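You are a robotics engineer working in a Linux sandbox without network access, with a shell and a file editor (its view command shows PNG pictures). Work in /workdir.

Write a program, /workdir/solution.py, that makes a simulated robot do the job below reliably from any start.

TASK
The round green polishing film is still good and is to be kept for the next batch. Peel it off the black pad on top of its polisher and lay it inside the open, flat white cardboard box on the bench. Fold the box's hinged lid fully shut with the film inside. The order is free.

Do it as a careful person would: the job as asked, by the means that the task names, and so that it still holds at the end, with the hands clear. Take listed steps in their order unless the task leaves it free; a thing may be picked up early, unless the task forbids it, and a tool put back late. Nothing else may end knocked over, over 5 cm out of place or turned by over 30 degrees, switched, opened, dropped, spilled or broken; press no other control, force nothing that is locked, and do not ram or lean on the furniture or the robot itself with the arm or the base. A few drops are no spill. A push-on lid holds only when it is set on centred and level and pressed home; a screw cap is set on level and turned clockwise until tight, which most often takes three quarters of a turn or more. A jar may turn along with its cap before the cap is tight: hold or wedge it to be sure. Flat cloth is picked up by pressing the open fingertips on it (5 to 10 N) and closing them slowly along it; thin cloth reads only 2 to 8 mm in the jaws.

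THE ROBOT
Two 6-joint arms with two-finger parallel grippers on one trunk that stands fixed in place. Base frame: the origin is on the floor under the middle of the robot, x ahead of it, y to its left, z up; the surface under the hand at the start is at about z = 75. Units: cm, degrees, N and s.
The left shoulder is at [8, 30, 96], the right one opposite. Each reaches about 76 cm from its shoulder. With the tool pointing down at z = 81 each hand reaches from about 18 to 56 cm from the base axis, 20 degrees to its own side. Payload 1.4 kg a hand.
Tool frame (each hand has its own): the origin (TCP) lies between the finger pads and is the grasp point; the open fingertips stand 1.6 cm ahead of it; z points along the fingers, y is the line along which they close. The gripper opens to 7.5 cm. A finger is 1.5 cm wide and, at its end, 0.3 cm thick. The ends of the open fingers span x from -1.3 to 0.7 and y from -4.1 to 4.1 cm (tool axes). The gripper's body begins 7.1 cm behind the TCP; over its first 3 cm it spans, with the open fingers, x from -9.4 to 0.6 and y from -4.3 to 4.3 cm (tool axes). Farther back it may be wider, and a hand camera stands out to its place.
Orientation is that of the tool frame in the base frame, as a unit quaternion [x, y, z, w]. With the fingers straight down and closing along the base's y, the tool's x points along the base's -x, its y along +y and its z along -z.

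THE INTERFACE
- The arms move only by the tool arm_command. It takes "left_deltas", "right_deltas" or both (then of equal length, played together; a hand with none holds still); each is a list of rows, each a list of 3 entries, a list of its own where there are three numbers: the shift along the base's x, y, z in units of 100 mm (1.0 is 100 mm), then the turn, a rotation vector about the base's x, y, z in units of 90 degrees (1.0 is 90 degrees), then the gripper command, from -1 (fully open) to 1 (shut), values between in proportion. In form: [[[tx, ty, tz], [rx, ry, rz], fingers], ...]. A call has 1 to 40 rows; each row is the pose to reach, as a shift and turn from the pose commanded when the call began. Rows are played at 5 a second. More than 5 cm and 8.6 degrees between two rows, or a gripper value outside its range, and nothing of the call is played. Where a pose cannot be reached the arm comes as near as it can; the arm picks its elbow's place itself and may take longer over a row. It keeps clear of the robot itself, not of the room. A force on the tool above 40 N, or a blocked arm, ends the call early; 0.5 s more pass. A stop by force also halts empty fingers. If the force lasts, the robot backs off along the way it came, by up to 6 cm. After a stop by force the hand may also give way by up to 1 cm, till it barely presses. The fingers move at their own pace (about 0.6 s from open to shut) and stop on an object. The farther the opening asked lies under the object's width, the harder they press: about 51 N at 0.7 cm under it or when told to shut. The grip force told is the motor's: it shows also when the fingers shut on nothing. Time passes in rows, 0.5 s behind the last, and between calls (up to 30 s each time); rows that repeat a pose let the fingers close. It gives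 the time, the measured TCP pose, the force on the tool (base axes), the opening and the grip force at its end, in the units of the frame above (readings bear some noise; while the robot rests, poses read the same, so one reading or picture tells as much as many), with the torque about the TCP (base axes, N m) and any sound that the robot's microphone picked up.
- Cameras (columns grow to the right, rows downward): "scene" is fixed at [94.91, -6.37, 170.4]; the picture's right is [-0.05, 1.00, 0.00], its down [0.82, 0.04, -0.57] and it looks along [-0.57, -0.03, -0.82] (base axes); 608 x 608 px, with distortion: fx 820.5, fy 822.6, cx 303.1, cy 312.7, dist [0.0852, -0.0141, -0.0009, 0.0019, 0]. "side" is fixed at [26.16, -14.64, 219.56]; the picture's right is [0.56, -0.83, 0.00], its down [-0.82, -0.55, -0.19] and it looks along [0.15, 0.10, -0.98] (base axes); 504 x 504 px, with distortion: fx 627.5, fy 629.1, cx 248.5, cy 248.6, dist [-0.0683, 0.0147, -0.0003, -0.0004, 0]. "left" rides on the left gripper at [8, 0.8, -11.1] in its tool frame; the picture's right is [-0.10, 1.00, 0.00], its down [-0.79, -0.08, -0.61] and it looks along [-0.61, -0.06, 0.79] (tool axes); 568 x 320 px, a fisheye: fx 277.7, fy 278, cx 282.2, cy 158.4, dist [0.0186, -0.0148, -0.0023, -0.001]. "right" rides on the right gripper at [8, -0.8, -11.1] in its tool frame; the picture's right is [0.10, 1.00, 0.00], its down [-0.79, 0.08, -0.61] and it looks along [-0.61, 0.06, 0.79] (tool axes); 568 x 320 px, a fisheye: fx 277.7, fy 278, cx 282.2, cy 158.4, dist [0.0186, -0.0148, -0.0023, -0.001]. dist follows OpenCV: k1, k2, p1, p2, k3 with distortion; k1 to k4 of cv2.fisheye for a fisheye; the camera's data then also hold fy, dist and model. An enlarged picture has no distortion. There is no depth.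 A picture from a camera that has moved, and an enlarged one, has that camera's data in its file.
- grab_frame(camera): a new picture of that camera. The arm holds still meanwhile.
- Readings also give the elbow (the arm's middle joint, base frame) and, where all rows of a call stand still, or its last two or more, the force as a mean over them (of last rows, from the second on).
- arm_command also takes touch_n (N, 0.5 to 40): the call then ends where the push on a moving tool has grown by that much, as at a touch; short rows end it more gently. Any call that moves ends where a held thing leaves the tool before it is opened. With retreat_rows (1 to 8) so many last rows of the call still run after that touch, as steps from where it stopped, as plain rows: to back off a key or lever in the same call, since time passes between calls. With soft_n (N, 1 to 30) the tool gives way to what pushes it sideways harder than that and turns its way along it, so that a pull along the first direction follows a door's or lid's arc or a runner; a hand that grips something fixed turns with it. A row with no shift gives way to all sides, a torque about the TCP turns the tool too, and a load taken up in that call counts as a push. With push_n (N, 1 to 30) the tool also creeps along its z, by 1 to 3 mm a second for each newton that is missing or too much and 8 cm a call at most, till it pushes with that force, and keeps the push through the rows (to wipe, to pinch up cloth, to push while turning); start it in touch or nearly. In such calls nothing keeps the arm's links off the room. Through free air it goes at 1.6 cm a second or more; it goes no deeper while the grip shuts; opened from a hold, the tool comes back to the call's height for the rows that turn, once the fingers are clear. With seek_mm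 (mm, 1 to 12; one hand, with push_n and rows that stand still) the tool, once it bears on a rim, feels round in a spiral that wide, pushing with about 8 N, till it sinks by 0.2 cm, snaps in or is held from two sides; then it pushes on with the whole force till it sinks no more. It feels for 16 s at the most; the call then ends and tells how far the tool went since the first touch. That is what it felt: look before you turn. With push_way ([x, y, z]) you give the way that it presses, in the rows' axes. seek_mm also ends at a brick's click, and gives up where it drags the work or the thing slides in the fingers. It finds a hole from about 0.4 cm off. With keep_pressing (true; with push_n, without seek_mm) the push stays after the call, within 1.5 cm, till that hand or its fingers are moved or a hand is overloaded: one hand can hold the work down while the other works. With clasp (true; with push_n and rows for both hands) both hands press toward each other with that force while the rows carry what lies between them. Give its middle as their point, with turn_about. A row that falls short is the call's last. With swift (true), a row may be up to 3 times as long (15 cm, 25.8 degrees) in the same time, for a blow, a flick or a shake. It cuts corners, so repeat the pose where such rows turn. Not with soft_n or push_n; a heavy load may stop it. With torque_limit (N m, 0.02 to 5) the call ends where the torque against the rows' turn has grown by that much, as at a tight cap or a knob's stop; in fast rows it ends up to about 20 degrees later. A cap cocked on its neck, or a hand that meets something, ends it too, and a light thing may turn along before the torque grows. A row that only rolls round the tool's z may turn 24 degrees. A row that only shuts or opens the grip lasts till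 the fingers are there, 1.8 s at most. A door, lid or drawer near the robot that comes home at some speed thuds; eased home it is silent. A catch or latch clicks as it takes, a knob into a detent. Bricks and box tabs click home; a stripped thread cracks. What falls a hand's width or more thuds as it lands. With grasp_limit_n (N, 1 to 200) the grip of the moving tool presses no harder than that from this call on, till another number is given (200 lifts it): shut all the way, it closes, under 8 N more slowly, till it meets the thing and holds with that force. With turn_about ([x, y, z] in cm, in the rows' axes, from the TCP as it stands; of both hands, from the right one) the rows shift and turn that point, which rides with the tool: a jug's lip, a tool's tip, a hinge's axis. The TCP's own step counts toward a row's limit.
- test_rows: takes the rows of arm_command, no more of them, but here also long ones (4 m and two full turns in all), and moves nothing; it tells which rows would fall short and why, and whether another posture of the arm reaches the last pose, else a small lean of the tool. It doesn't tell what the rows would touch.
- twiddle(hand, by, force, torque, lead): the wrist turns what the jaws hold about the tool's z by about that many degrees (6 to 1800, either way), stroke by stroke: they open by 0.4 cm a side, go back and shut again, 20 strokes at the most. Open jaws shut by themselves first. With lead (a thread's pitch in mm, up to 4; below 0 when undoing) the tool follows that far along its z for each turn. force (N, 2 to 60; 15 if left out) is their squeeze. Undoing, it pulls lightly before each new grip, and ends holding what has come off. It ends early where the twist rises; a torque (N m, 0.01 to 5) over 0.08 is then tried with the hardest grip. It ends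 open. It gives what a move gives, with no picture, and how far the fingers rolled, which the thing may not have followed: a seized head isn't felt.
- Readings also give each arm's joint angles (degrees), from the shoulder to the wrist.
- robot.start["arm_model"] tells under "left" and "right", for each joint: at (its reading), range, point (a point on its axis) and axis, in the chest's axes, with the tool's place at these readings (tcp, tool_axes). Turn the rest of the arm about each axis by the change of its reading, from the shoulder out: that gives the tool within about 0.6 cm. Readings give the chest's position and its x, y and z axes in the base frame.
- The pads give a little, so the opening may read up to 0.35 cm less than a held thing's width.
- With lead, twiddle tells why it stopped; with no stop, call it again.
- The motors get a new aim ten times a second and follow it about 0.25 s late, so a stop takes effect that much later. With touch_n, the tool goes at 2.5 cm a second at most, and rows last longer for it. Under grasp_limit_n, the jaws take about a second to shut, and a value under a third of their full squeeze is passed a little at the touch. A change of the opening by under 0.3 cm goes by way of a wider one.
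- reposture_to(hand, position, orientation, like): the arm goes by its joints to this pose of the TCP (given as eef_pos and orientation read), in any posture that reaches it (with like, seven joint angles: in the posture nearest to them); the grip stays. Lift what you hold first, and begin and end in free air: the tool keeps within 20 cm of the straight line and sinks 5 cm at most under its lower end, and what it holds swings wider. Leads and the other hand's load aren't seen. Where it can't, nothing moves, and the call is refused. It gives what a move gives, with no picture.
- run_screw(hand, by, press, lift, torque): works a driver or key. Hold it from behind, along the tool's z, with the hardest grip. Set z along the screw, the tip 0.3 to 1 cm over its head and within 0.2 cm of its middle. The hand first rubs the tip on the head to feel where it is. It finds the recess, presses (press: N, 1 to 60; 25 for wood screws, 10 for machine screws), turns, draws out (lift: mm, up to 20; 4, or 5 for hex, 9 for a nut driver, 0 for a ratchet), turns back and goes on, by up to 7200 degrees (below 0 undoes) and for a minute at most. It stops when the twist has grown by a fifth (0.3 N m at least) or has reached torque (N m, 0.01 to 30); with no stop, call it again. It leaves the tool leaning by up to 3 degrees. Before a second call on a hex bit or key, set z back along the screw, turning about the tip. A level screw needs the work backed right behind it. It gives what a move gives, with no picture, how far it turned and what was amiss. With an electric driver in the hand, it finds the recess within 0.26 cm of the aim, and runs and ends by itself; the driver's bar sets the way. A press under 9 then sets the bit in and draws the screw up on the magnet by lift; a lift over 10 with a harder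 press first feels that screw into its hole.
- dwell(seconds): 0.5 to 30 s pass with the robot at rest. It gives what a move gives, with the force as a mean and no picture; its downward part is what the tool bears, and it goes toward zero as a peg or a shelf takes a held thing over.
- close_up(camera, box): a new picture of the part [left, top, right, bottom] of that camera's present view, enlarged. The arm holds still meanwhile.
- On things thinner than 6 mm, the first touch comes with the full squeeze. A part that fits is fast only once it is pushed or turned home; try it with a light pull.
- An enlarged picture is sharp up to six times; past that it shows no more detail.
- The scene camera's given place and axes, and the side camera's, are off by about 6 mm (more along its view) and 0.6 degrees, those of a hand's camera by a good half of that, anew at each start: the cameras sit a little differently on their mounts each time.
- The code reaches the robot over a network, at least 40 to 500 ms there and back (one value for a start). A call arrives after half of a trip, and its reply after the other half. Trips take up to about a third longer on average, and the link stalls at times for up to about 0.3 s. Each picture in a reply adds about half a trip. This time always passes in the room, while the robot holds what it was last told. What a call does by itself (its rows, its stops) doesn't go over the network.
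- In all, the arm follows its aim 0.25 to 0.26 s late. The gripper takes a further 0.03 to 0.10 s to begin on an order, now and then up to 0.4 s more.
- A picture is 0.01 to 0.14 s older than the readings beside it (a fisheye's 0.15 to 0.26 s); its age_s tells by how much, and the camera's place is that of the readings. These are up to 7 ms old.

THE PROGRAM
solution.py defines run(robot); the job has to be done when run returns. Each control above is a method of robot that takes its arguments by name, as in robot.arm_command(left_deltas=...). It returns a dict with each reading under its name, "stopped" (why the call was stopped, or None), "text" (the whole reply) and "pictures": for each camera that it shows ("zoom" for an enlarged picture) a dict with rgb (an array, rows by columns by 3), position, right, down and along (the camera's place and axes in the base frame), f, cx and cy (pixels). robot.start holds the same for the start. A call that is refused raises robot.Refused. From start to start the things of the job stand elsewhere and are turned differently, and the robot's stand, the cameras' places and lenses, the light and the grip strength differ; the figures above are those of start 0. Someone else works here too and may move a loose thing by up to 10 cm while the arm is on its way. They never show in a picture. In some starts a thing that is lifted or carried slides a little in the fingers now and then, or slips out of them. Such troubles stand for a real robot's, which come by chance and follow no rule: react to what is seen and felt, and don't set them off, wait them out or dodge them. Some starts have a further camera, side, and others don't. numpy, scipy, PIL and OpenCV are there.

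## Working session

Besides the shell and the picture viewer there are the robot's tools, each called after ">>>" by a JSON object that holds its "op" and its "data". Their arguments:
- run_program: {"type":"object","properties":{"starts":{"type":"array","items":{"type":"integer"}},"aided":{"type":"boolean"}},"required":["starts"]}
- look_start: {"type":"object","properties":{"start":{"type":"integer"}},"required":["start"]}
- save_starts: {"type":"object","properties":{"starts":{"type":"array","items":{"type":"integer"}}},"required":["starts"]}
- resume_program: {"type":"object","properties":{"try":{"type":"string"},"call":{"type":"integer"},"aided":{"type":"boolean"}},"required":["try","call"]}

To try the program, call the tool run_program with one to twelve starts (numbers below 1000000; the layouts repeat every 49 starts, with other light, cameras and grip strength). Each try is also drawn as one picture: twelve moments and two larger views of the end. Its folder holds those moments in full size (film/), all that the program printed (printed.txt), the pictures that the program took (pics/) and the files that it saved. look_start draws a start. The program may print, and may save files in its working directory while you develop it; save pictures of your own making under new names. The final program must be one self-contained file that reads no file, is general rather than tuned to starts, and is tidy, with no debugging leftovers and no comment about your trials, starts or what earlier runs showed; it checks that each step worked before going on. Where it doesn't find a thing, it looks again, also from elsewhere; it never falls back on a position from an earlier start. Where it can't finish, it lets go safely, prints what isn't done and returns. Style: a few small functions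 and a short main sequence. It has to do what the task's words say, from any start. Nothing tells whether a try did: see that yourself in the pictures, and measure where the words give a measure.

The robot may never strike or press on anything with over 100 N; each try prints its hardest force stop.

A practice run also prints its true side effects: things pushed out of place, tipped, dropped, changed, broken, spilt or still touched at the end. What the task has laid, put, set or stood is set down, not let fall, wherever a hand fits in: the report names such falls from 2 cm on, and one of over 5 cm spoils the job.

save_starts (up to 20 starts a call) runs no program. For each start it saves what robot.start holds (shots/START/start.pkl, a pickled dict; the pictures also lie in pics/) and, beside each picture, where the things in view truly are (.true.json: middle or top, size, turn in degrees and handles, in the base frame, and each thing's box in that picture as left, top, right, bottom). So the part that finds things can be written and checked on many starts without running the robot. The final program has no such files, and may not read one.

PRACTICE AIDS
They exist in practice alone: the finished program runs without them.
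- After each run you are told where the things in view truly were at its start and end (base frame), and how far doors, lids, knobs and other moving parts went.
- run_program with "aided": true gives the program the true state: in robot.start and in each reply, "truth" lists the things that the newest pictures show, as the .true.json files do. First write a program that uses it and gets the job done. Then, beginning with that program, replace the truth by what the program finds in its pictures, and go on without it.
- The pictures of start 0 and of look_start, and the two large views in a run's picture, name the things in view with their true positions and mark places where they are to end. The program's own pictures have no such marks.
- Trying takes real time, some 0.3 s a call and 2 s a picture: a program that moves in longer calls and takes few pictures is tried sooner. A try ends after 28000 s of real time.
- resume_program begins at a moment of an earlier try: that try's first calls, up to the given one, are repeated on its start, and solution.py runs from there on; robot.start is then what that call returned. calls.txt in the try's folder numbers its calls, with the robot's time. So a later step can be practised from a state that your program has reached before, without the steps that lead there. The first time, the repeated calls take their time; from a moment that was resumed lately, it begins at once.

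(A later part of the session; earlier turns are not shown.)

```bash
cd /workdir/dev/p; cat a_head.py d_arm.py e_steps.py
```

```text
"""Take the green film off its polisher, lay it in its box and fold the lid shut.

The film lies flush on its pad, so a fingertip first slides its edge out over
the rim. The jaws pinch that edge, lift the film off and roll it down into the
box. A fingertip then swings the lid shut. Units are cm and degrees.
"""
from contextlib import suppress
from itertools import product

import cv2
import numpy as np
from scipy import ndimage
from scipy.optimize import least_squares
from scipy.spatial.transform import Rotation as Rot

UP = np.array([0.0, 0.0, 1.0])
BENCH_Z = 75.0
FILM_R, PAD_HIGH = 6.35, 26.9             # the film's radius; the polisher's height up to its pad
PAD_R, TRAY_R = 6.75, 9.0
OVERHANG = 4.7                           # how far off the pad's middle the film is drawn
PLATE = np.array([-0.7, -0.3, -3.4])     # middle of the polisher's top plate from its pad
PLATE_HALF, POST_OFF = 11.9, 9.4
RIM_HALF, RIM_HIGH, FLOOR = 6.9, 1.4, 0.4
SLACK = 0.5                              # how far off its middle the box holds the film flat
HINGE = np.array([7.0, 0.0, 1.5])        # box frame: on the bench, x toward the hinge
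LID_HALF, LID_OPEN = 7.05, 125.0
TIP = np.array([0.0, 0.0, 1.6])          # fingertips in the tool frame
FINGER = np.array([[0.85, 2.27, -6.2], [0.84, 2.25, -5.45],      # a shut finger's outline
                   [0.79, 0.65, -1.45], [0.75, 0.2, 1.3]])       # as the hand's camera sees it
FINGER_END = np.array([[-1.3, 0, 1.6], [0.7, 0, 1.6], [-2.2, 0, 0], [0.7, 0, 0]])
WRIST = np.array([4.42, 0.0, 16.6])      # TCP from the wrist's centre, tool axes
UPPER_ARM, FOREARM, WRIST_LINK = 26.4, 25.22, 7.41
JAWS_AJAR = 2.2
MOST_ROOM = 3.5                          # more room round the hand is of no use


class GiveUp(Exception):
    """A step could not be done."""


def turn(axes, angles):
    return Rot.from_euler(axes, angles, degrees=True)


def way(azimuth):
    return np.array([np.cos(np.radians(azimuth)), np.sin(np.radians(azimuth)), 0.0])


def bearing(vector):
    return np.degrees(np.arctan2(vector[1], vector[0]))


def tool(heading, tilt, roll):
    """Fingers down, then tilted toward a heading and rolled about their own axis."""
    return turn('ZYZ', [heading, 180 - tilt, roll])


class Frame:
    """A place and an orientation."""

    def __init__(self, p, R):
        self.p, self.R = np.array(p, float), R

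    def out(self, points):
        return self.p + self.R.apply(points)

    def into(self, points):
        return self.R.inv().apply(points - self.p)

    def carry(self, other):
        return Frame(self.out(other.p), self.R * other.R)

    def inverse(self):
        return Frame(self.into(np.zeros(3)), self.R.inv())

    def shifted(self, shift):
        return Frame(self.p + shift, self.R)

    @property
    def yaw(self):
        return bearing(self.R.apply([1, 0, 0]))


def level(p, yaw=0.0):
    return Frame(p, turn('z', yaw))


# ---------------------------------------------------------------- moving

class Arm:
    """One arm. Its joints read some degrees off; `offsets` is learnt from what its camera sees."""

    def __init__(self, robot, side):
        self.robot, self.side, self.name = robot, side, 'left' if side > 0 else 'right'
        self.base, self.opening = np.array([6.0, 30 * side, 0]), 7.5
        self.offsets, self.sightings, self.mount = np.zeros(6), [], level([0, 0, 0])
        self.read(robot.start)
        self.sent = self.reading

    def read(self, reply):
        self.reading = Frame(reply[self.name + '_eef_pos'],
                             Rot.from_quat(reply[self.name + '_orientation']))
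        self.width = reply[self.name + '_width']

    def corrected(self, pose, sign=1):
        return tool_pose(self.side, joints(self.side, pose) + sign * self.offsets)

    @property
    def pose(self):
        return self.corrected(self.reading)

    @property
    def aim(self):
        return self.corrected(self.sent)

    @property
    def holds(self):
        return self.opening == 0 and self.width > 0.07

    def radial(self, point):
        return bearing(point - self.base)

    def play(self, poses):
        for first in range(0, len(poses), 40):
            part = [self.corrected(pose, -1) for pose in poses[first:first + 40]]
            rows = [[((pose.p - self.sent.p) / 10).tolist(),
                     ((pose.R * self.sent.R.inv()).as_rotvec(degrees=True) / 90).tolist(),
                     1 - self.opening / 3.75] for pose in part]
            reply = self.robot.arm_command(**{self.name + '_deltas': rows})
            self.read(reply)
            cut_short = reply['stopped'] or 'out of reach' in reply['text']
            self.sent = self.reading if cut_short else part[-1]
            if reply['stopped']:
                raise GiveUp(reply['stopped'])

    def move(self, *goals, step=1.0):
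        """Straight lines through the goals, `step` cm a row."""
        poses, start = [], self.aim
        for goal in goals:
            shift, spin = goal.p - start.p, (goal.R * start.R.inv()).as_rotvec()
            count = int(max(np.linalg.norm(shift) / step, np.linalg.norm(spin) / 0.1)) + 1
            poses += [Frame(start.p + t * shift, Rot.from_rotvec(t * spin) * start.R)
                      for t in np.linspace(0, 1, count + 1)[1:]]
            start = goal
        self.play(poses)

    def swing(self, goal):
        """A long move that keeps every joint between its two end values."""
        start, end = joints(self.side, self.aim), joints(self.side, goal)
        count = int(np.linalg.norm((end - start) / [0.04, 0.04, 0.05, 0.07, 0.07, 0.1])) + 1
        self.play([tool_pose(self.side, start + t * (end - start))
                   for t in np.linspace(0, 1, count + 1)[1:]])

    def settle(self, goal):
        """Lead the aim on until the soft joints bring the hand to the goal; gives the miss."""
        self.move(goal, step=0.5)
        for _ in range(3):
            miss = goal.p - self.pose.p
            if np.linalg.norm(miss) < 0.15 or np.linalg.norm(self.aim.p + miss - goal.p) > 1.5:
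                break
            self.move(Frame(self.aim.p + miss, goal.R * self.pose.R.inv() * self.aim.R), step=0.5)
        return np.linalg.norm(goal.p - self.pose.p)

    def press(self, lead):
        """Come down until something holds the hand `lead` cm above its aim."""
        for _ in range(6):
            short = lead - (self.pose.p[2] - self.aim.p[2])
            if short < 0.15:
                return
            self.move(self.aim.shifted(-short * UP), step=0.3)

    def drag(self, goal):
        """Draw a pressed fingertip along, leading the aim on until the hand is over the goal."""
        for _ in range(3):
            miss = (goal - self.pose.p) * [1, 1, 0]
            if np.linalg.norm(miss) < 0.15:
                return
            self.move(self.aim.shifted(miss), step=0.25)

    def grip(self, opening):
        self.opening = opening
        self.play([self.aim] * 5)

    def picture(self):
        return self.robot.grab_frame(camera=self.name)['pictures'][self.name]

    def view(self, points=None):
        """What the hand's camera sees, enlarged to the given points if any."""
        error = self.pose.carry(self.mount).carry(self.reading.inverse())
        view = View(self.picture(), error)
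        if points is None:
            return view
        pixels, size = view.pixels(points).reshape(-1, 2), np.array(view.grey.shape[::-1])
        box = [*np.clip(pixels.min(0), 0, size - 40), *np.clip(pixels.max(0), 40, size)]
        reply = self.robot.close_up(camera=self.name, box=[int(edge) for edge in box])
        return View(reply['pictures']['zoom'], error)

    def learn(self, seen, place, doubts):
        """Refit the offsets so that all things seen lie level and at their known places.

        `doubts` are those of x, y, z and the tilt. Gives the thing just seen as it then appears.
        """
        local = self.pose.inverse().carry(seen)
        self.sightings.append((joints(self.side, self.reading), local, place, doubts))

        def misses(offsets):
            found = [np.degrees(offsets) / 3]
            for q, local, place, doubts in self.sightings:
                thing = tool_pose(self.side, q + offsets).carry(local)
                found += [(thing.p - place) / doubts[:3], np.degrees(thing.R.apply(UP)[:2]) / doubts[3]]
            return np.concatenate(found)

        self.offsets = least_squares(misses, self.offsets, loss='soft_l1', f_scale=2).x
        seen = self.pose.carry(local)
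        return level(seen.p, seen.yaw)


# ---------------------------------------------------------------- finding

def rest(arm):
    arm.swing(Frame(arm.base + 18 * way(5 * arm.side) + 105 * UP, tool(5 * arm.side, 25, 0)))


def withdraw(arm):
    """Leave the start pose, which may be close to things: up, then back and inward."""
    arm.move(Frame(arm.aim.p + [-1.5, 0, 5], tool(0, 10, 0)))
    arm.opening = 0
    arm.move(Frame([24, 22 * arm.side, 102], tool(0, 15, 0)), step=2)
    rest(arm)


def look_out(arm, heading):
    """Go above everything on the bench, with the camera facing along the heading."""
    arm.swing(Frame(arm.base + 36 * way(heading) + 113 * UP, tool(heading, 62, 90 * arm.side)))


def look_down(arm, spot):
    reach = min(np.linalg.norm((spot - arm.base)[:2]) + 2, 45)
    heading = arm.radial(spot) + arm.side * np.degrees(9 / reach)
    arm.swing(Frame(arm.base + reach * way(heading) + 104 * UP, tool(heading, 38, 90 * arm.side)))


def overviews(robot, arms):
    for camera in ('side', 'scene'):
        if camera in robot.start['pictures']:
            yield View(robot.grab_frame(camera=camera)['pictures'][camera])
    for arm in arms:
        for inward in (15, 40):
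            look_out(arm, -inward * arm.side)
            yield arm.view()
        rest(arm)


def find_pad(robot, arms):
    """The middle of the pad under the green film, turned as its polisher is."""
    ahead = level([60, 0, BENCH_Z + PAD_HIGH])
    for view in overviews(robot, arms):
        film = find_film(view, ahead, 60, [0], 1, clarity=0.45)
        if film:
            sight = film.p - view.eye
            pad = view.eye + sight * (ahead.p - view.eye)[2] / sight[2]
            plates = find_squares(view, level(pad, bearing(pad)).out(PLATE), 1.6, PLATE_HALF,
                                  bearing(pad) + np.arange(-45, 45, 1.5), 0.5)
            return level(pad, plates[0].yaw)
    raise GiveUp('the green film was not found')


def find_mount(arm):
    """Learn how the hand's camera sits on its mount."""
    views = [View(arm.picture())]
    for inward in (35, 15):
        look_out(arm, -inward * arm.side)
        views.append(View(arm.picture()))
    fingers, clear = fit_fingers(views, arm.reading)
    if clear.mean() > 0.5:
        arm.mount = fingers.inverse()


def sight_film(arm, near, span):
    """The film, measured in a close-up, if it lies within `span` of `near`."""
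    view = arm.view(grid(near, 8 + span / 2, 8 + span / 2))
    return find_film(view, level(near.p), span, np.linspace(-span, span, 13), span / 3)


def look_at_pad(arm, pad):
    heading = arm.radial(pad.p)
    for back, high in ((17, 12), (19, 18), (23, 12)):
        arm.swing(Frame(pad.p - back * way(heading) + high * UP,
                        tool(heading + 12 * arm.side, 62, 90 * arm.side)))
        film = sight_film(arm, pad, 6)
        if film:
            return film
    raise GiveUp('the film is not seen on its pad')


def sight_box(arm, near, span):
    """The box, if it stands within `span` of `near`, and the close-up that shows it."""
    view = arm.view(grid(near, 8 + span, 8 + span))
    rims = find_squares(view, near.out(RIM_HIGH * UP), span, RIM_HALF, near.yaw + np.arange(-6, 7, 3), 0.6)
    box, clear = fit_box(view, rims[0].shifted(-RIM_HIGH * UP))
    return box if clear.mean() > 0.4 else None, view


def on_bench(arm, box):
    far = max(np.linalg.norm(box.p - arm.pose.p) / 15, 1)
    return arm.learn(box, BENCH_Z * UP, [np.inf, np.inf, 0.25 * far, 0.7 * far**2])


def find_box(arm, pad):
    """Look down on the bench before the polisher, from place to place, for the box and its lid."""
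    for aside in (0, 10, -10, 20, -20):
        spot = pad.out([-29, aside * arm.side, 0]) * [1, 1, 0] + (BENCH_Z + RIM_HIGH) * UP
        look_down(arm, spot)
        rims = find_squares(arm.view(), spot, 20, RIM_HALF, range(0, 90, 3), 0.6)
        box, view = sight_box(arm, rims[0].shifted(-RIM_HIGH * UP), 3)
        if box:
            turned = [Frame(box.p, box.R * turn('z', angle)) for angle in (0, 90, 180, 270)]
            votes = [lid_vote(view, box) for box in turned]
            if max(votes) > max(-0.1, sorted(votes)[-2] + 0.3):
                return on_bench(arm, turned[np.argmax(votes)])
    raise GiveUp('the open box was not found')


def calibrate(arm, pad):
    """Learn the arm's errors from the box and the film; gives the pad as this arm finds it."""
    find_mount(arm)
    find_box(arm, pad)
    look_out(arm, arm.radial(pad.p))
    seen = look_at_pad(arm, pad)
    under = level(seen.p, pad.yaw).out(PLATE)
    to_middle = find_tray(arm.view(), under) - under
    doubts = [0.9, 0.9, 0.9, 0.4]
    if np.linalg.norm(to_middle) > 1.5:        # the film has been moved on its pad
        seen, doubts = seen.shifted(to_middle), [5, 5, 0.9, 0.6]
    return level(arm.learn(seen, pad.p, doubts).p, pad.yaw)


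# ---------------------------------------------------------------- peeling

def tip_at(point, R):
    return Frame(point - R.apply(TIP), R)


def stroke_options(pad, film, goal):
    """Ways for a fingertip to come down on the film and draw it toward a goal, staying on the pad."""
    middle, inward, options = np.array([*film.p[:2], pad.p[2]]), way(bearing(pad.p - goal)), []
    for skew, tilt, ahead in product(range(-30, 31, 15), (66, 72, 77, 82), (-2, 0, 1, 2, 3.3, 4.5, 5.5)):
        track = np.linspace(middle, goal, 50) + ahead * way(bearing(goal - middle))
        on_pad = np.linalg.norm(track - pad.p, axis=1) < PAD_R - 0.45
        if on_pad[:15].all():
            R = tool(bearing(inward) + skew, tilt, 0)
            touch, end = (tip_at(spot - R.apply([0.7, 0, 0]), R) for spot in track[on_pad][[0, -1]])
            penalty = abs(skew) / 60 + abs(tilt - 70) / 10 + abs(ahead - 1.5) / 8 + np.mean(~on_pad)
            options.append((penalty, [touch.shifted(8 * UP - 7 * inward),
                                      touch.shifted(3 * UP - 2 * inward), touch, end]))
    return options


def choose_gap(arm, pad):
    """A place for the film's middle at which its edge stands out between two of the posts."""
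    def cost(face, aslant):
        goal = pad.out(OVERHANG * way(face + aslant))
        return cheapest(arm, stroke_options(pad, pad, goal), obstacles(pad))[0] + abs(aslant) / 50

    face, aslant = min(product((90, 180, 270), (-15, 0, 15)), key=lambda gap: cost(*gap))
    return pad.out(OVERHANG * way(face + aslant))


def film_clings(arm):
    """Whether green stretches right across the view at the fingertips."""
    view = arm.view()
    band = grid(arm.pose.carry(level(TIP)), 3, 0.1)[24:50]
    return (view.sample(view.green, band) > np.nanmedian(view.green) + 10).any(axis=0).mean() > 0.6


def free_fingers(arm, touch):
    """If the film has caught on a fingertip, pin it to the pad with each open finger in turn."""
    for _ in range(4):
        if not film_clings(arm):
            return
        arm.move(touch.shifted(4 * UP), touch.shifted(0.3 * UP), step=0.3)
        arm.grip(JAWS_AJAR)
        arm.press(1.5)
        arm.move(*[Frame(arm.aim.p, touch.R * turn('z', roll)) for roll in (15, -15, 0)])
        arm.move(touch.shifted(4 * UP), step=0.5)
        arm.grip(0)
    raise GiveUp('the film clings to a fingertip')


def slide_film(arm, pad):
    """Stroke the film until its edge stands out far enough over the pad's rim; gives the film."""
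    goal, lead, left = choose_gap(arm, pad), 1.3, np.inf
    for _ in range(12):
        film = look_at_pad(arm, pad)
        before, left = left, np.linalg.norm((goal - film.p)[:2])
        if left < 1.5:
            return film
        if abs(left - before) < 0.3:
            lead = min(lead + 0.3, 2.2)
        clear, near, touch, end = choose(arm, stroke_options(pad, film, goal), obstacles(pad))
        arm.swing(clear)
        arm.move(near, touch.shifted(1.5 * UP))
        arm.move(touch.shifted(0.3 * UP), step=0.3)
        arm.press(lead)
        arm.drag(end.p)
        arm.move(end.shifted(4 * UP), step=0.5)
        free_fingers(arm, touch)
        arm.move(clear)
    raise GiveUp('the film does not slide on its pad')


def plan_pinch(arm, pad, film):
    """Poses that bring the open jaws over and under the edge that stands out."""
    inward, options = bearing(pad.p - film.p), []
    for skew, tilt, roll in product(range(-30, 31, 15), (66, 72, 78), (90, -90)):
        ahead = way(inward + skew)
        pinch = tip_at(film.p - 4.9 * ahead + 0.15 * UP, tool(inward + skew, tilt, roll * arm.side))
        options.append((abs(skew) / 30 + abs(tilt - 72) / 12 + (roll < 0),
                        [pinch.shifted(up * UP - back * ahead)
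                         for up, back in ((10, 8), (4, 4.5), (0, 3), (0, 0))]))
    return choose(arm, options, obstacles(pad), JAWS_AJAR)


def peel_film(arm, pad):
    """Pinch the film's edge and lift it off; gives where its middle lay, and that in the tool frame."""
    for droop in (0, 0.4, 0.8, 0):
        film = slide_film(arm, pad)
        clear, near, before, pinch = plan_pinch(arm, pad, film)
        arm.swing(clear)
        arm.move(near)
        shift = (sight_film(arm, level(film.p), 2) or film).p - film.p - droop * UP
        arm.opening = JAWS_AJAR
        arm.settle(before.shifted(shift))
        if arm.settle(pinch.shifted(shift)) > 0.6:
            arm.move(before.shifted(shift))
        arm.grip(0)
        held = arm.pose.into(film.p + shift)
        arm.move(arm.aim.shifted(4 * UP), step=0.5)
        arm.move(clear)
        if arm.holds:
            return film.p + shift, held
    raise GiveUp('the film could not be pinched')


# ---------------------------------------------------------------- laying

def plan_lay(arm, held, place, blocks):
    """Poses, in the frame of the place, that land the film's free edge and unroll it from there."""
    free = np.linalg.norm(held[1:]) - TIP[2] + FILM_R
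    chord, rolled, options = free - 0.7, 90 * np.sign(joints(arm.side, arm.aim)[5]), []
    for heading, tilt, roll in product(range(0, 360, 15), range(0, 71, 10), (90, -90)):
        slope, R = np.radians(90 - tilt), tool(heading, tilt, roll)
        stages = [(4.8 - (chord + back) * np.cos(slope), chord * np.sin(slope) + up)
                  for back, up in ((0, 8), (0, 2), (2, 0))]
        stages += [(6.55 - free + radius * (slope - np.sin(slope)), max(radius * (1 - np.cos(slope)), 1.6))
                   for radius in (chord / slope, 3.5)]
        poses = [tip_at(along * way(heading) + (FLOOR + high) * UP - R.apply([held[0], 0, 0]), R)
                 for along, high in stages]
        options.append((abs(tilt - 40) / 25 + abs((heading + 45) % 90 - 45) / 60 + 1.5 * (roll != rolled),
                        [place.carry(pose) for pose in poses]))
    return [place.inverse().carry(pose) for pose in choose(arm, options, blocks, JAWS_AJAR)]


def let_go(arm, clear):
    arm.grip(JAWS_AJAR)
    arm.move(arm.aim.shifted(arm.aim.R.apply(-3.5 * UP)), step=0.4)
    arm.move(clear)
    arm.grip(0)


def lay_film(arm, pad, held):
    """Unroll the film into the box, which is sighted anew at each stage; gives the box."""
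    look_out(arm, arm.radial(pad.p))
    box, may_have_moved = find_box(arm, pad), True
    for _ in range(4):
        above, *path = plan_lay(arm, held, box, obstacles(pad) + lid_blocks(box))
        arm.swing(box.carry(above))
        for pose in path:
            arm.settle(box.carry(pose))
            if not arm.holds:
                raise GiveUp('the film slipped out of the fingers')
            seen, _ = sight_box(arm, box, 3)
            if seen:
                box = on_bench(arm, seen)
            elif may_have_moved:
                break
        else:
            arm.settle(box.carry(path[-1]))
            let_go(arm, box.carry(path[0]))
            return box
        arm.move(box.carry(above))
        before, box = box, find_box(arm, pad)
        may_have_moved = np.linalg.norm(box.p - before.p) > 2
    raise GiveUp('the box could not be kept in sight')


def put_back(arm, pad, held, spot):
    place = level(spot - FLOOR * UP, bearing(pad.p - spot))
    above, *path = [place.carry(pose) for pose in plan_lay(arm, held, place, obstacles(pad))]
    arm.move(arm.pose.shifted(6 * UP))
    look_out(arm, arm.radial(pad.p))
    arm.swing(above)
    arm.move(*path, step=0.5)
    let_go(arm, above)


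def sight_filled_box(arm, near, span):
    """The box and where the film's middle lies in it, if both are seen."""
    box, view = sight_box(arm, near, span)
    film = box and find_film(view, box, 8, [FLOOR], 0.5)
    return (box, box.into(film.p) * [1, 1, 0]) if film else (None, None)


def draw_film(arm, spot, shift):
    """Set a fingertip on the film at a spot and draw it along."""
    above = arm.aim
    arm.move(tip_at(spot + 1.5 * UP, above.R))
    arm.move(arm.aim.shifted(-1.5 * UP), step=0.3)
    arm.press(1.2)
    arm.drag(arm.pose.p + shift)
    arm.move(arm.pose.shifted(2 * UP), step=0.5)
    arm.move(above)


def centre_film(arm, pad, held, box):
    """See that the film lies within the walls, and draw it there if it does not; gives the box."""
    for _ in range(5):
        seen, offset = sight_filled_box(arm, box, 3)
        if not seen:
            box = find_box(arm, pad)
            arm.swing(box.carry(plan_lay(arm, held, box, obstacles(pad) + lid_blocks(box))[0]))
            continue
        box = on_bench(arm, seen)
        if np.abs(offset).max() < SLACK:
            return box
        draw_film(arm, box.out(offset / 2 + FLOOR * UP), -box.R.apply(offset))
    raise GiveUp('the film is not seen to lie flat in the box')


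# ---------------------------------------------------------------- folding

def fold_options(arm, pad, box):
    """Ways for a fingertip to get behind the lid, swing it over, and lead it down by its middle.

    The finger must be rising steeply when it meets the lid, or it pushes the light box along.
    """
    hand, lid, blocks = np.vstack([hand_points(0), FINGER_END]), lid_blocks(box), obstacles(pad)
    options, best_lean = [], tool(box.yaw + 180, 25, 0).apply(UP)
    for (behind, low), aside in product(((9.7, 8.9), (11.5, 7), (13.5, 5.5)), (0, -5, 5)):
        arc = [*product((118, 105, 92, 79, 66, 53, 66), [aside]), *product(range(66, 0, -13), [0])]
        tips = [box.out(HINGE + [behind, aside, low])]
        tips += [lid_frame(box, angle).out([12.6, y, 0]) for angle, y in arc]
        for heading, tilt, roll in product(range(0, 360, 30), (25, 35, 50), range(-90, 91, 45)):
            R = tool(box.yaw + heading, tilt, roll)
            poses, along = [Frame(p, R) for p in tips - R.apply(TIP)], R.apply(UP)
            entry = [poses[0].shifted(4 * UP - 9 * along), poses[0].shifted(-6 * along), poses[0]]
            room = min(clearance(np.vstack([pose.out(hand) for pose in entry]), lid),
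                       clearance(poses[0].out(FINGER_END), blocks))
            penalty = 3 * np.linalg.norm(along - best_lean) + abs(aside) / 5 - abs(roll) / 90
            options.append((penalty + cramp(room), [*entry, *poses[1:], poses[-1].shifted(7 * UP)]))
    return options


def fold_lid(arm, pad, box):
    above, near, start, *arc, clear = choose(arm, fold_options(arm, pad, box), obstacles(pad))
    arm.swing(above)
    arm.move(near, start)
    arm.move(*arc, step=0.55)
    arm.press(1.5)
    arm.move(clear, step=0.5)


def lid_is_shut(arm, box):
    """Whether the lid lies level at the height of the walls, with no green showing round it."""
    look_down(arm, box.p)
    view = arm.view(grid(box, 11, 11))
    tops = find_squares(view, box.out(RIM_HIGH * UP), 5, LID_HALF, box.yaw + np.arange(-15, 16, 3), 0.4)
    lid, clear = fit_shut_lid(view, tops[0])
    green = view.sample(view.green, grid(tops[0], 8, 0.25))
    return (clear.mean() > 0.5 and lid.R.apply(UP)[2] > np.cos(np.radians(4))
            and np.mean(green > np.nanmedian(green) + 20) < 0.005)


def follow_box(arm, pad, box):
    """The filled box as it now stands; the film in it makes up for walls that are hard to see."""
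    seen, offset = sight_filled_box(arm, box, 5)
    if not seen:
        return find_box(arm, pad)
    return on_bench(arm, seen.shifted(seen.R.apply(offset - np.clip(offset, -SLACK, SLACK))))


def shut_lid(arm, other, pad, box):
    """Fold the lid with whichever arm stands better for it, until it is seen to be shut."""
    arm.move(arm.aim.shifted(6 * UP))
    look_down(arm, box.p)
    own, others = (cheapest(each, fold_options(each, pad, box), obstacles(pad))[0] for each in (arm, other))
    if others + 1 < own:
        rest(arm)
        arm = other
        find_mount(arm)
        look_down(arm, box.p)
    box = follow_box(arm, pad, box)
    for _ in range(3):
        fold_lid(arm, pad, box)
        if lid_is_shut(arm, box):
            return
        with suppress(GiveUp):                 # a lid that is partly shut hides the box
            box = follow_box(arm, pad, box)
    raise GiveUp('the lid does not stay shut')


def run(robot):
    arms = [Arm(robot, 1), Arm(robot, -1)]
    undone = 'the film is not in the box and the lid is not shut'
    try:
        for arm in arms:
            withdraw(arm)
        pad = find_pad(robot, arms)
        arm, other = arms if pad.p[1] > 0 else arms[::-1]
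        pad = calibrate(arm, pad)
        spot, held = peel_film(arm, pad)
        try:
            box = lay_film(arm, pad, held)
        finally:
            if arm.holds:
                put_back(arm, pad, held, spot)
        box = centre_film(arm, pad, held, box)
        undone = 'the lid is not shut'
        shut_lid(arm, other, pad, box)
        print('Done: the film lies in the box and the lid is shut.')
    except (GiveUp, robot.Refused) as trouble:
        print(f'Not done: {undone} ({trouble}).')
        with suppress(GiveUp, robot.Refused):
            for arm in arms:
                arm.move(arm.pose.shifted(5 * UP))
```

```bash
cd /workdir/dev/p; cat x_free.py; cat z_dbg.py; cat z_opt.py; cat t_snag.py; cat /workdir/runs/057_start2013/calls.txt | tail -30; cat /workdir/runs/057_start2013/log.txt | head -40
```

```text
SHOTS=[]
def _run(robot):
    side=1 if robot.start['left_eef_pos'][0]>50 else -1
    arm=Arm(robot,side); other=Arm(robot,-side); arm.opening=other.opening=0
    if side>0:
        arm.offsets=np.radians([-.4,-.9,-.9,1.3,.4,3.2]); pad=level([66.76,7.74,102.08],-1); lag=[.04,-.12,-.49]
        arm.mount=unfl([[-0.0638, 0.1881, -0.1262], [0.000428, 0.001523, -0.003162, 0.99999]])
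    else:
        arm.offsets=np.radians([.2,-.6,-.9,-1,.2,-1.4]); pad=level([72.86,-7.14,101.93],-1); lag=[-.08,.05,.49]
        arm.mount=unfl([[0.2898, -0.36, 0.0955], [-0.001388, 0.006088, 0.000617, 0.99998]])
    PADS.append(pad); arm.sent=arm.reading.shifted(-np.array(lag)); up=arm.aim
    arm.move(up.shifted(UP))
    free_fingers(arm,up.shifted(-3*UP)); arm.move(up.shifted([-7,0,5]))
    spot,held=peel_film(arm,pad); box=lay_film(arm,pad,held); box=centre_film(arm,pad,held,box); shut_lid(arm,other,pad,box); print('done')


# ---- development hooks
import inspect, traceback
np.set_printoptions(precision=2,suppress=True,linewidth=200)
def log(*a):
    with open('log.txt','a') as f: print(*a,file=f)
TRUTH={}; NCALL=[0]
def tru():
    f,b,l=(TRUTH.get(n) for n in ('polishing film','lapping film box','film box lid'))
    s=''
    if f: s+=' film %s top %s'%(f['centre'],f['top_z'])
    if b: s+=' box %s yaw %s tilt %s'%(b['centre'],b['yaw'],b['tilt'])
    if l and b: s+=' hinge %.0f lid %s'%(bearing(np.array(l['pivot'])-b['centre']),l['now'])
    if f and l and b and f['centre'][2]<80: s+=' inbox %s'%level(b['centre'],bearing(np.array(l['pivot'])-b['centre'])).into(np.array(f['centre']))
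    return s and 'TRUE'+s
def _hook(robot):
    for t in robot.start.get('truth',[]): TRUTH.setdefault(t['name'],t)
    for n in ('arm_command','grab_frame','close_up','dwell'):
        def wrap(fn,n):
            def f(**k):
                o=fn(**k); NCALL[0]+=1
                for t in o.get('truth',[]) or []:
                    if t['name'] in ('polishing film','lapping film box','film box lid'): TRUTH[t['name']]=t
                if n=='arm_command':
                    extra=[l for l in o['text'].split('\n') if not l.startswith(('left_','right_','t:','chest','right joints','left joints','stopped','truth'))]
                    if extra or o['stopped']: log('   !!',o['stopped'],extra)
                return o
            return f
        setattr(robot,n,wrap(getattr(robot,n),n))
_read=Arm.read
def _r(s,o):
    _read(s,o); s.o=o
Arm.read=_r
_play=Arm.play
def _p(s,poses,**k):
    try: _play(s,poses,**k)
    finally:
        o=s.o; st=[f for f in inspect.stack()[1:] if f.function not in ('move','swing','grip','_p','play')]
        fr=st[1] if st[0].function in ('settle','press','drag') else st[0]
        cl=min(clearance(p.out(hand_points(s.opening)),obstacles(PADS[-1])) for p in poses) if PADS else 9; el=min(np.degrees(joints(s.side,p)[2]-s.offsets[2]) for p in poses)
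        log('#%d %s:%d%s'%(NCALL[0],fr.function,fr.lineno,'+'*(fr is not st[0])),s.name[0],'t',o['t'],'cmd',poses[-1].p,'lag',s.pose.p-poses[-1].p,'dR',(s.pose.R*poses[-1].R.inv()).as_rotvec(degrees=True).round(1),'w',s.width,'F',np.array(o[s.name+'_wrist_force']),'cl %.1f el %.0f'%(cl,el))
        if any(k in SRC(fr) for k in SHOTS): snap(s)
Arm.play=_p
SHOTS=[]; PADS=[]
def SRC(fr): return (fr.code_context or [''])[0]
def snap(s):
    s.robot.grab_frame(camera=s.name); v=SCENE[0]; X=s.pose.out(TIP*2); u,w=v.pixels(X); Q=12*v.focal[0]/np.linalg.norm(X-v.eye)
    s.robot.close_up(camera='scene',box=[int(max(0,u-Q)),int(max(0,w-Q)),int(min(608,u+Q)),int(min(608,w+Q))]); log('      snap',tru())
SCENE=[]
def show(x):
    if isinstance(x,Frame): return '<%s yaw %.1f tilt %s>'%(x.p,x.yaw,np.degrees(x.R.apply(UP)[:2]).round(1))
    if isinstance(x,View): return 'view'
    if isinstance(x,tuple): return ' '.join(show(y) for y in x)
    if isinstance(x,np.ndarray) and x.size>8: return 'clear %.2f %s'%(x.mean(),x[:len(x)//4*4].reshape(4,-1).mean(1))
    if isinstance(x,(float,np.floating)): return '%.2f'%x
    return str(x)
STEPS=('slide_film','peel_film','lay_film','fold_lid','centre_film','find_box','shut_lid')
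def fl(f): return [f.p.tolist(),f.R.as_quat().tolist()]
def unfl(x): return Frame(x[0],Rot.from_quat(x[1]))
def dump(name,a):
    import json; s=a[0]
    with open('states.txt','a') as f: print(json.dumps(dict(call=NCALL[0],name=name,side=s.side,opening=s.opening,offsets=s.offsets.tolist(),mount=fl(s.mount),sent=fl(s.sent),sightings=[[q.tolist(),fl(l),np.array(p).tolist(),[min(x,1e9) for x in d]] for q,l,p,d in s.sightings],args=[fl(x) if isinstance(x,Frame) else x.tolist() for x in a[1:] if isinstance(x,(Frame,np.ndarray))])),file=f)
def undump(robot,d):
    s=Arm(robot,d['side']); s.opening=d['opening']; s.offsets=np.array(d['offsets']); s.mount=unfl(d['mount']); s.sent=unfl(d['sent'])
    s.sightings=[(np.array(q),unfl(l),np.array(p),dd) for q,l,p,dd in d['sightings']]; return s,[unfl(x) if len(x)==2 else np.array(x) for x in d['args']]
def _trace(name,truth=False):
    fn=globals()[name]
    def f(*a,**k):
        if a and isinstance(a[0],Arm) and name in STEPS: dump(name,a)
        r=fn(*a,**k); log('   #%d %s ->'%(NCALL[0],name),show(r),tru() if truth else '')
        if name in ('find_pad','calibrate'): PADS.append(r)
        return r
    globals()[name]=f
for _n in ('find_tray','fit_box','fit_shut_lid','find_film','lid_vote','find_disc','fit_fingers','film_clings'): _trace(_n)
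for _n in ('find_pad','find_box','slide_film','peel_film','lay_film','sight_filled_box','follow_box','draw_film','fold_lid','sight_film','on_bench','lid_is_shut','centre_film','calibrate'):
    if _n in globals(): _trace(_n,True)
_fo=fit_outline
def fit_outline(view,image,*a):
    r=_fo(view,image,*a)
    if image is view.filmy: log('   fit_film ->',show(r))
    return r
_learn=Arm.learn
def _l(s,*a):
    r=_learn(s,*a); log('   offsets',np.degrees(s.offsets).round(1)); return r
Arm.learn=_l
_choose=choose
def choose(arm,options,blocks,opening=0.0):
    r=_choose(arm,options,blocks,opening); pen=[o[0] for o in options if o[1] is r][0]
    z=r[0].R.apply(UP)
    log('   choose pen %.2f reach %.1f clear %.1f heading %.0f tilt %.0f q %s'%(pen,min(spare_reach(joints(arm.side,p)-arm.offsets) for p in r),clearance(np.vstack([p.out(hand_points(opening)) for p in r]),blocks),bearing(z),np.degrees(np.arccos(-z[2])),np.degrees(joints(arm.side,r[0])).round()))
    return r
_run=run
def run(robot):
    _hook(robot); log(tru())
    if 'scene' in robot.start['pictures']: SCENE.append(View(robot.start['pictures']['scene']))
    try: _run(robot)
    except Exception: log(traceback.format_exc()); print(traceback.format_exc().strip().split('\n')[-1])
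    log('END',tru())
SHOTS=[]
import glob,pickle,sys
for f in 'a_head b_see c_plan d_arm e_steps'.split(): exec(open('/workdir/dev/p/%s.py'%f).read())
def unfl(x): return Frame(x[0],Rot.from_quat(x[1]))
for f in sorted(glob.glob('/workdir/runs/055_*/hand_*.pkl'),key=lambda f:f.split('hand_')[1][:5]):
    pic,rd,mt=pickle.load(open(f,'rb')); rd,mt=unfl(rd),unfl(mt)
    view=View(pic,rd.carry(mt).carry(rd.inverse()))
    band = grid(rd.carry(level(TIP)), 3, 0.1)[24:50]
    g=view.sample(view.green,band)-np.nanmedian(view.green)
    print(f.split('start')[1],[round(float((g>t).any(axis=0).mean()),2) for t in (8,12,16,20)],np.nanmedian(view.green), view.pixels(band[[0,-1],30]).round())
28 59.9 s arm_command
29 60.7 s arm_command
30 64.1 s arm_command
31 65.7 s arm_command
32 66.5 s arm_command
33 69.0 s arm_command
34 69.3 s grab_frame
35 69.7 s grab_frame
36 71.3 s arm_command
37 71.5 s grab_frame
38 73.4 s arm_command
39 75.1 s arm_command
40 76.6 s arm_command
41 77.7 s arm_command
42 80.5 s arm_command
43 81.4 s arm_command
44 82.3 s arm_command
45 84.9 s arm_command
46 86.0 s arm_command
47 86.3 s grab_frame
48 89.0 s arm_command
49 95.1 s arm_command
50 95.5 s grab_frame
51 95.8 s close_up
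52 98.3 s arm_command
53 98.6 s grab_frame
54 99.0 s close_up
55 102.9 s arm_command
56 103.2 s grab_frame
57 103.6 s close_up
TRUE film [71.4, -6.0, 106.5] top 111.7 box [41.7, -2.8, 75.7] yaw 14.0 tilt 0 hinge 104 lid 125.0
#1 _run:1038 r t 86.0 cmd [ 68.08  -6.33 107.13] lag [0.01 0.04 0.38] dR [-0.   0.  -0.2] w 0.01 F [-8.4 -3.7 -3.4] cl 2.8 el 31
   #2 film_clings -> False 
#3 _run:1039 r t 89.0 cmd [ 61.08  -6.33 111.13] lag [ 0.33  0.12 -0.62] dR [-0.5  0.9  0.2] w 0.01 F [6.3 3.2 0.9] cl 3.4 el 34
#4 look_at_pad:579 r t 95.1 cmd [ 56.77 -12.64 113.93] lag [ 0.16  0.16 -0.55] dR [-0.5  0.3 -0.4] w 0.01 F [6.7 5.9 4.1] cl 7.6 el 52
   #6 find_disc -> 14.19 [74.86 -6.14 95.93] 
   fit_film -> <[75.1  -5.32 95.21] yaw 2.2 tilt [14.3 -9.1]> clear 0.17 [0.01 0.02 0.44 0.19]
   #6 find_film -> None 
   #6 sight_film -> None TRUE film [58.5, -11.0, 110.3] top 115.8 box [41.7, -2.8, 75.7] yaw 14.0 tilt 0 hinge 104 lid 125.0
#7 look_at_pad:579 r t 98.3 cmd [ 54.88 -13.29 119.93] lag [ 0.38  0.06 -0.99] dR [-0.5  0.6 -0.1] w 0.01 F [ 2.2  0.  -1.1] cl 9.7 el 51
   #9 find_disc -> 16.59 [74.86 -5.64 98.93] 
   fit_film -> <[ 71.89  -6.42 100.8 ] yaw 0.9 tilt [-1.6 -7.5]> clear 0.19 [0.01 0.27 0.14 0.32]
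   #9 find_film -> None 
   #9 sight_film -> None TRUE film [57.0, -11.9, 115.9] top 121.4 box [41.7, -2.8, 75.7] yaw 14.0 tilt 0 hinge 104 lid 125.0
#10 look_at_pad:579 r t 102.9 cmd [ 51.1  -14.58 113.93] lag [ 0.3   0.05 -0.49] dR [-0.8  0.5 -0.1] w 0.01 F [4.2 1.8 1.5] cl 12.0 el 53
   #12 find_disc -> 8.89 [69.36 -7.64 95.93] 
   fit_film -> <[68.68 -8.05 96.24] yaw -0.4 tilt [ 3.8 -7.9]> clear 0.13 [0.05 0.04 0.15 0.26]
   #12 find_film -> None 
   #12 sight_film -> None TRUE film [52.9, -13.5, 110.2] top 115.8 box [41.7, -2.8, 75.7] yaw 14.0 tilt 0 hinge 104 lid 125.0
Traceback (most recent call last):
  File "solution.py", line 1023, in run
    try: _run(robot)
         ~~~~^^^^^^^
  File "solution.py", line 1040, in _run
    spot,held=peel_film(arm,pad); box=lay_film(arm,pad,held); box=centre_film(arm,pad,held,box); shut_lid(arm,other,pad,box); print('done')
              ~~~~~~~~~^^^^^^^^^
  File "solution.py", line 997, in f
    r=fn(*a,**k); log('   #%d %s ->'%(NCALL[0],name),show(r),tru() if truth else '')
  File "solution.py", line 718, in peel_film
    film = slide_film(arm, pad)
  File "solution.py", line 997, in f
    r=fn(*a,**k); log('   #%d %s ->'%(NCALL[0],name),show(r),tru() if truth else '')
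  File "solution.py", line 685, in slide_film
    film = look_at_pad(arm, pad)
  File "solution.py", line 584, in look_at_pad
    raise GiveUp('the film is not seen on its pad')
<run_path>.GiveUp: the film is not seen on its pad

END TRUE film [52.9, -13.5, 110.2] top 115.8 box [41.7, -2.8, 75.7] yaw 14.0 tilt 0 hinge 104 lid 125.0
```

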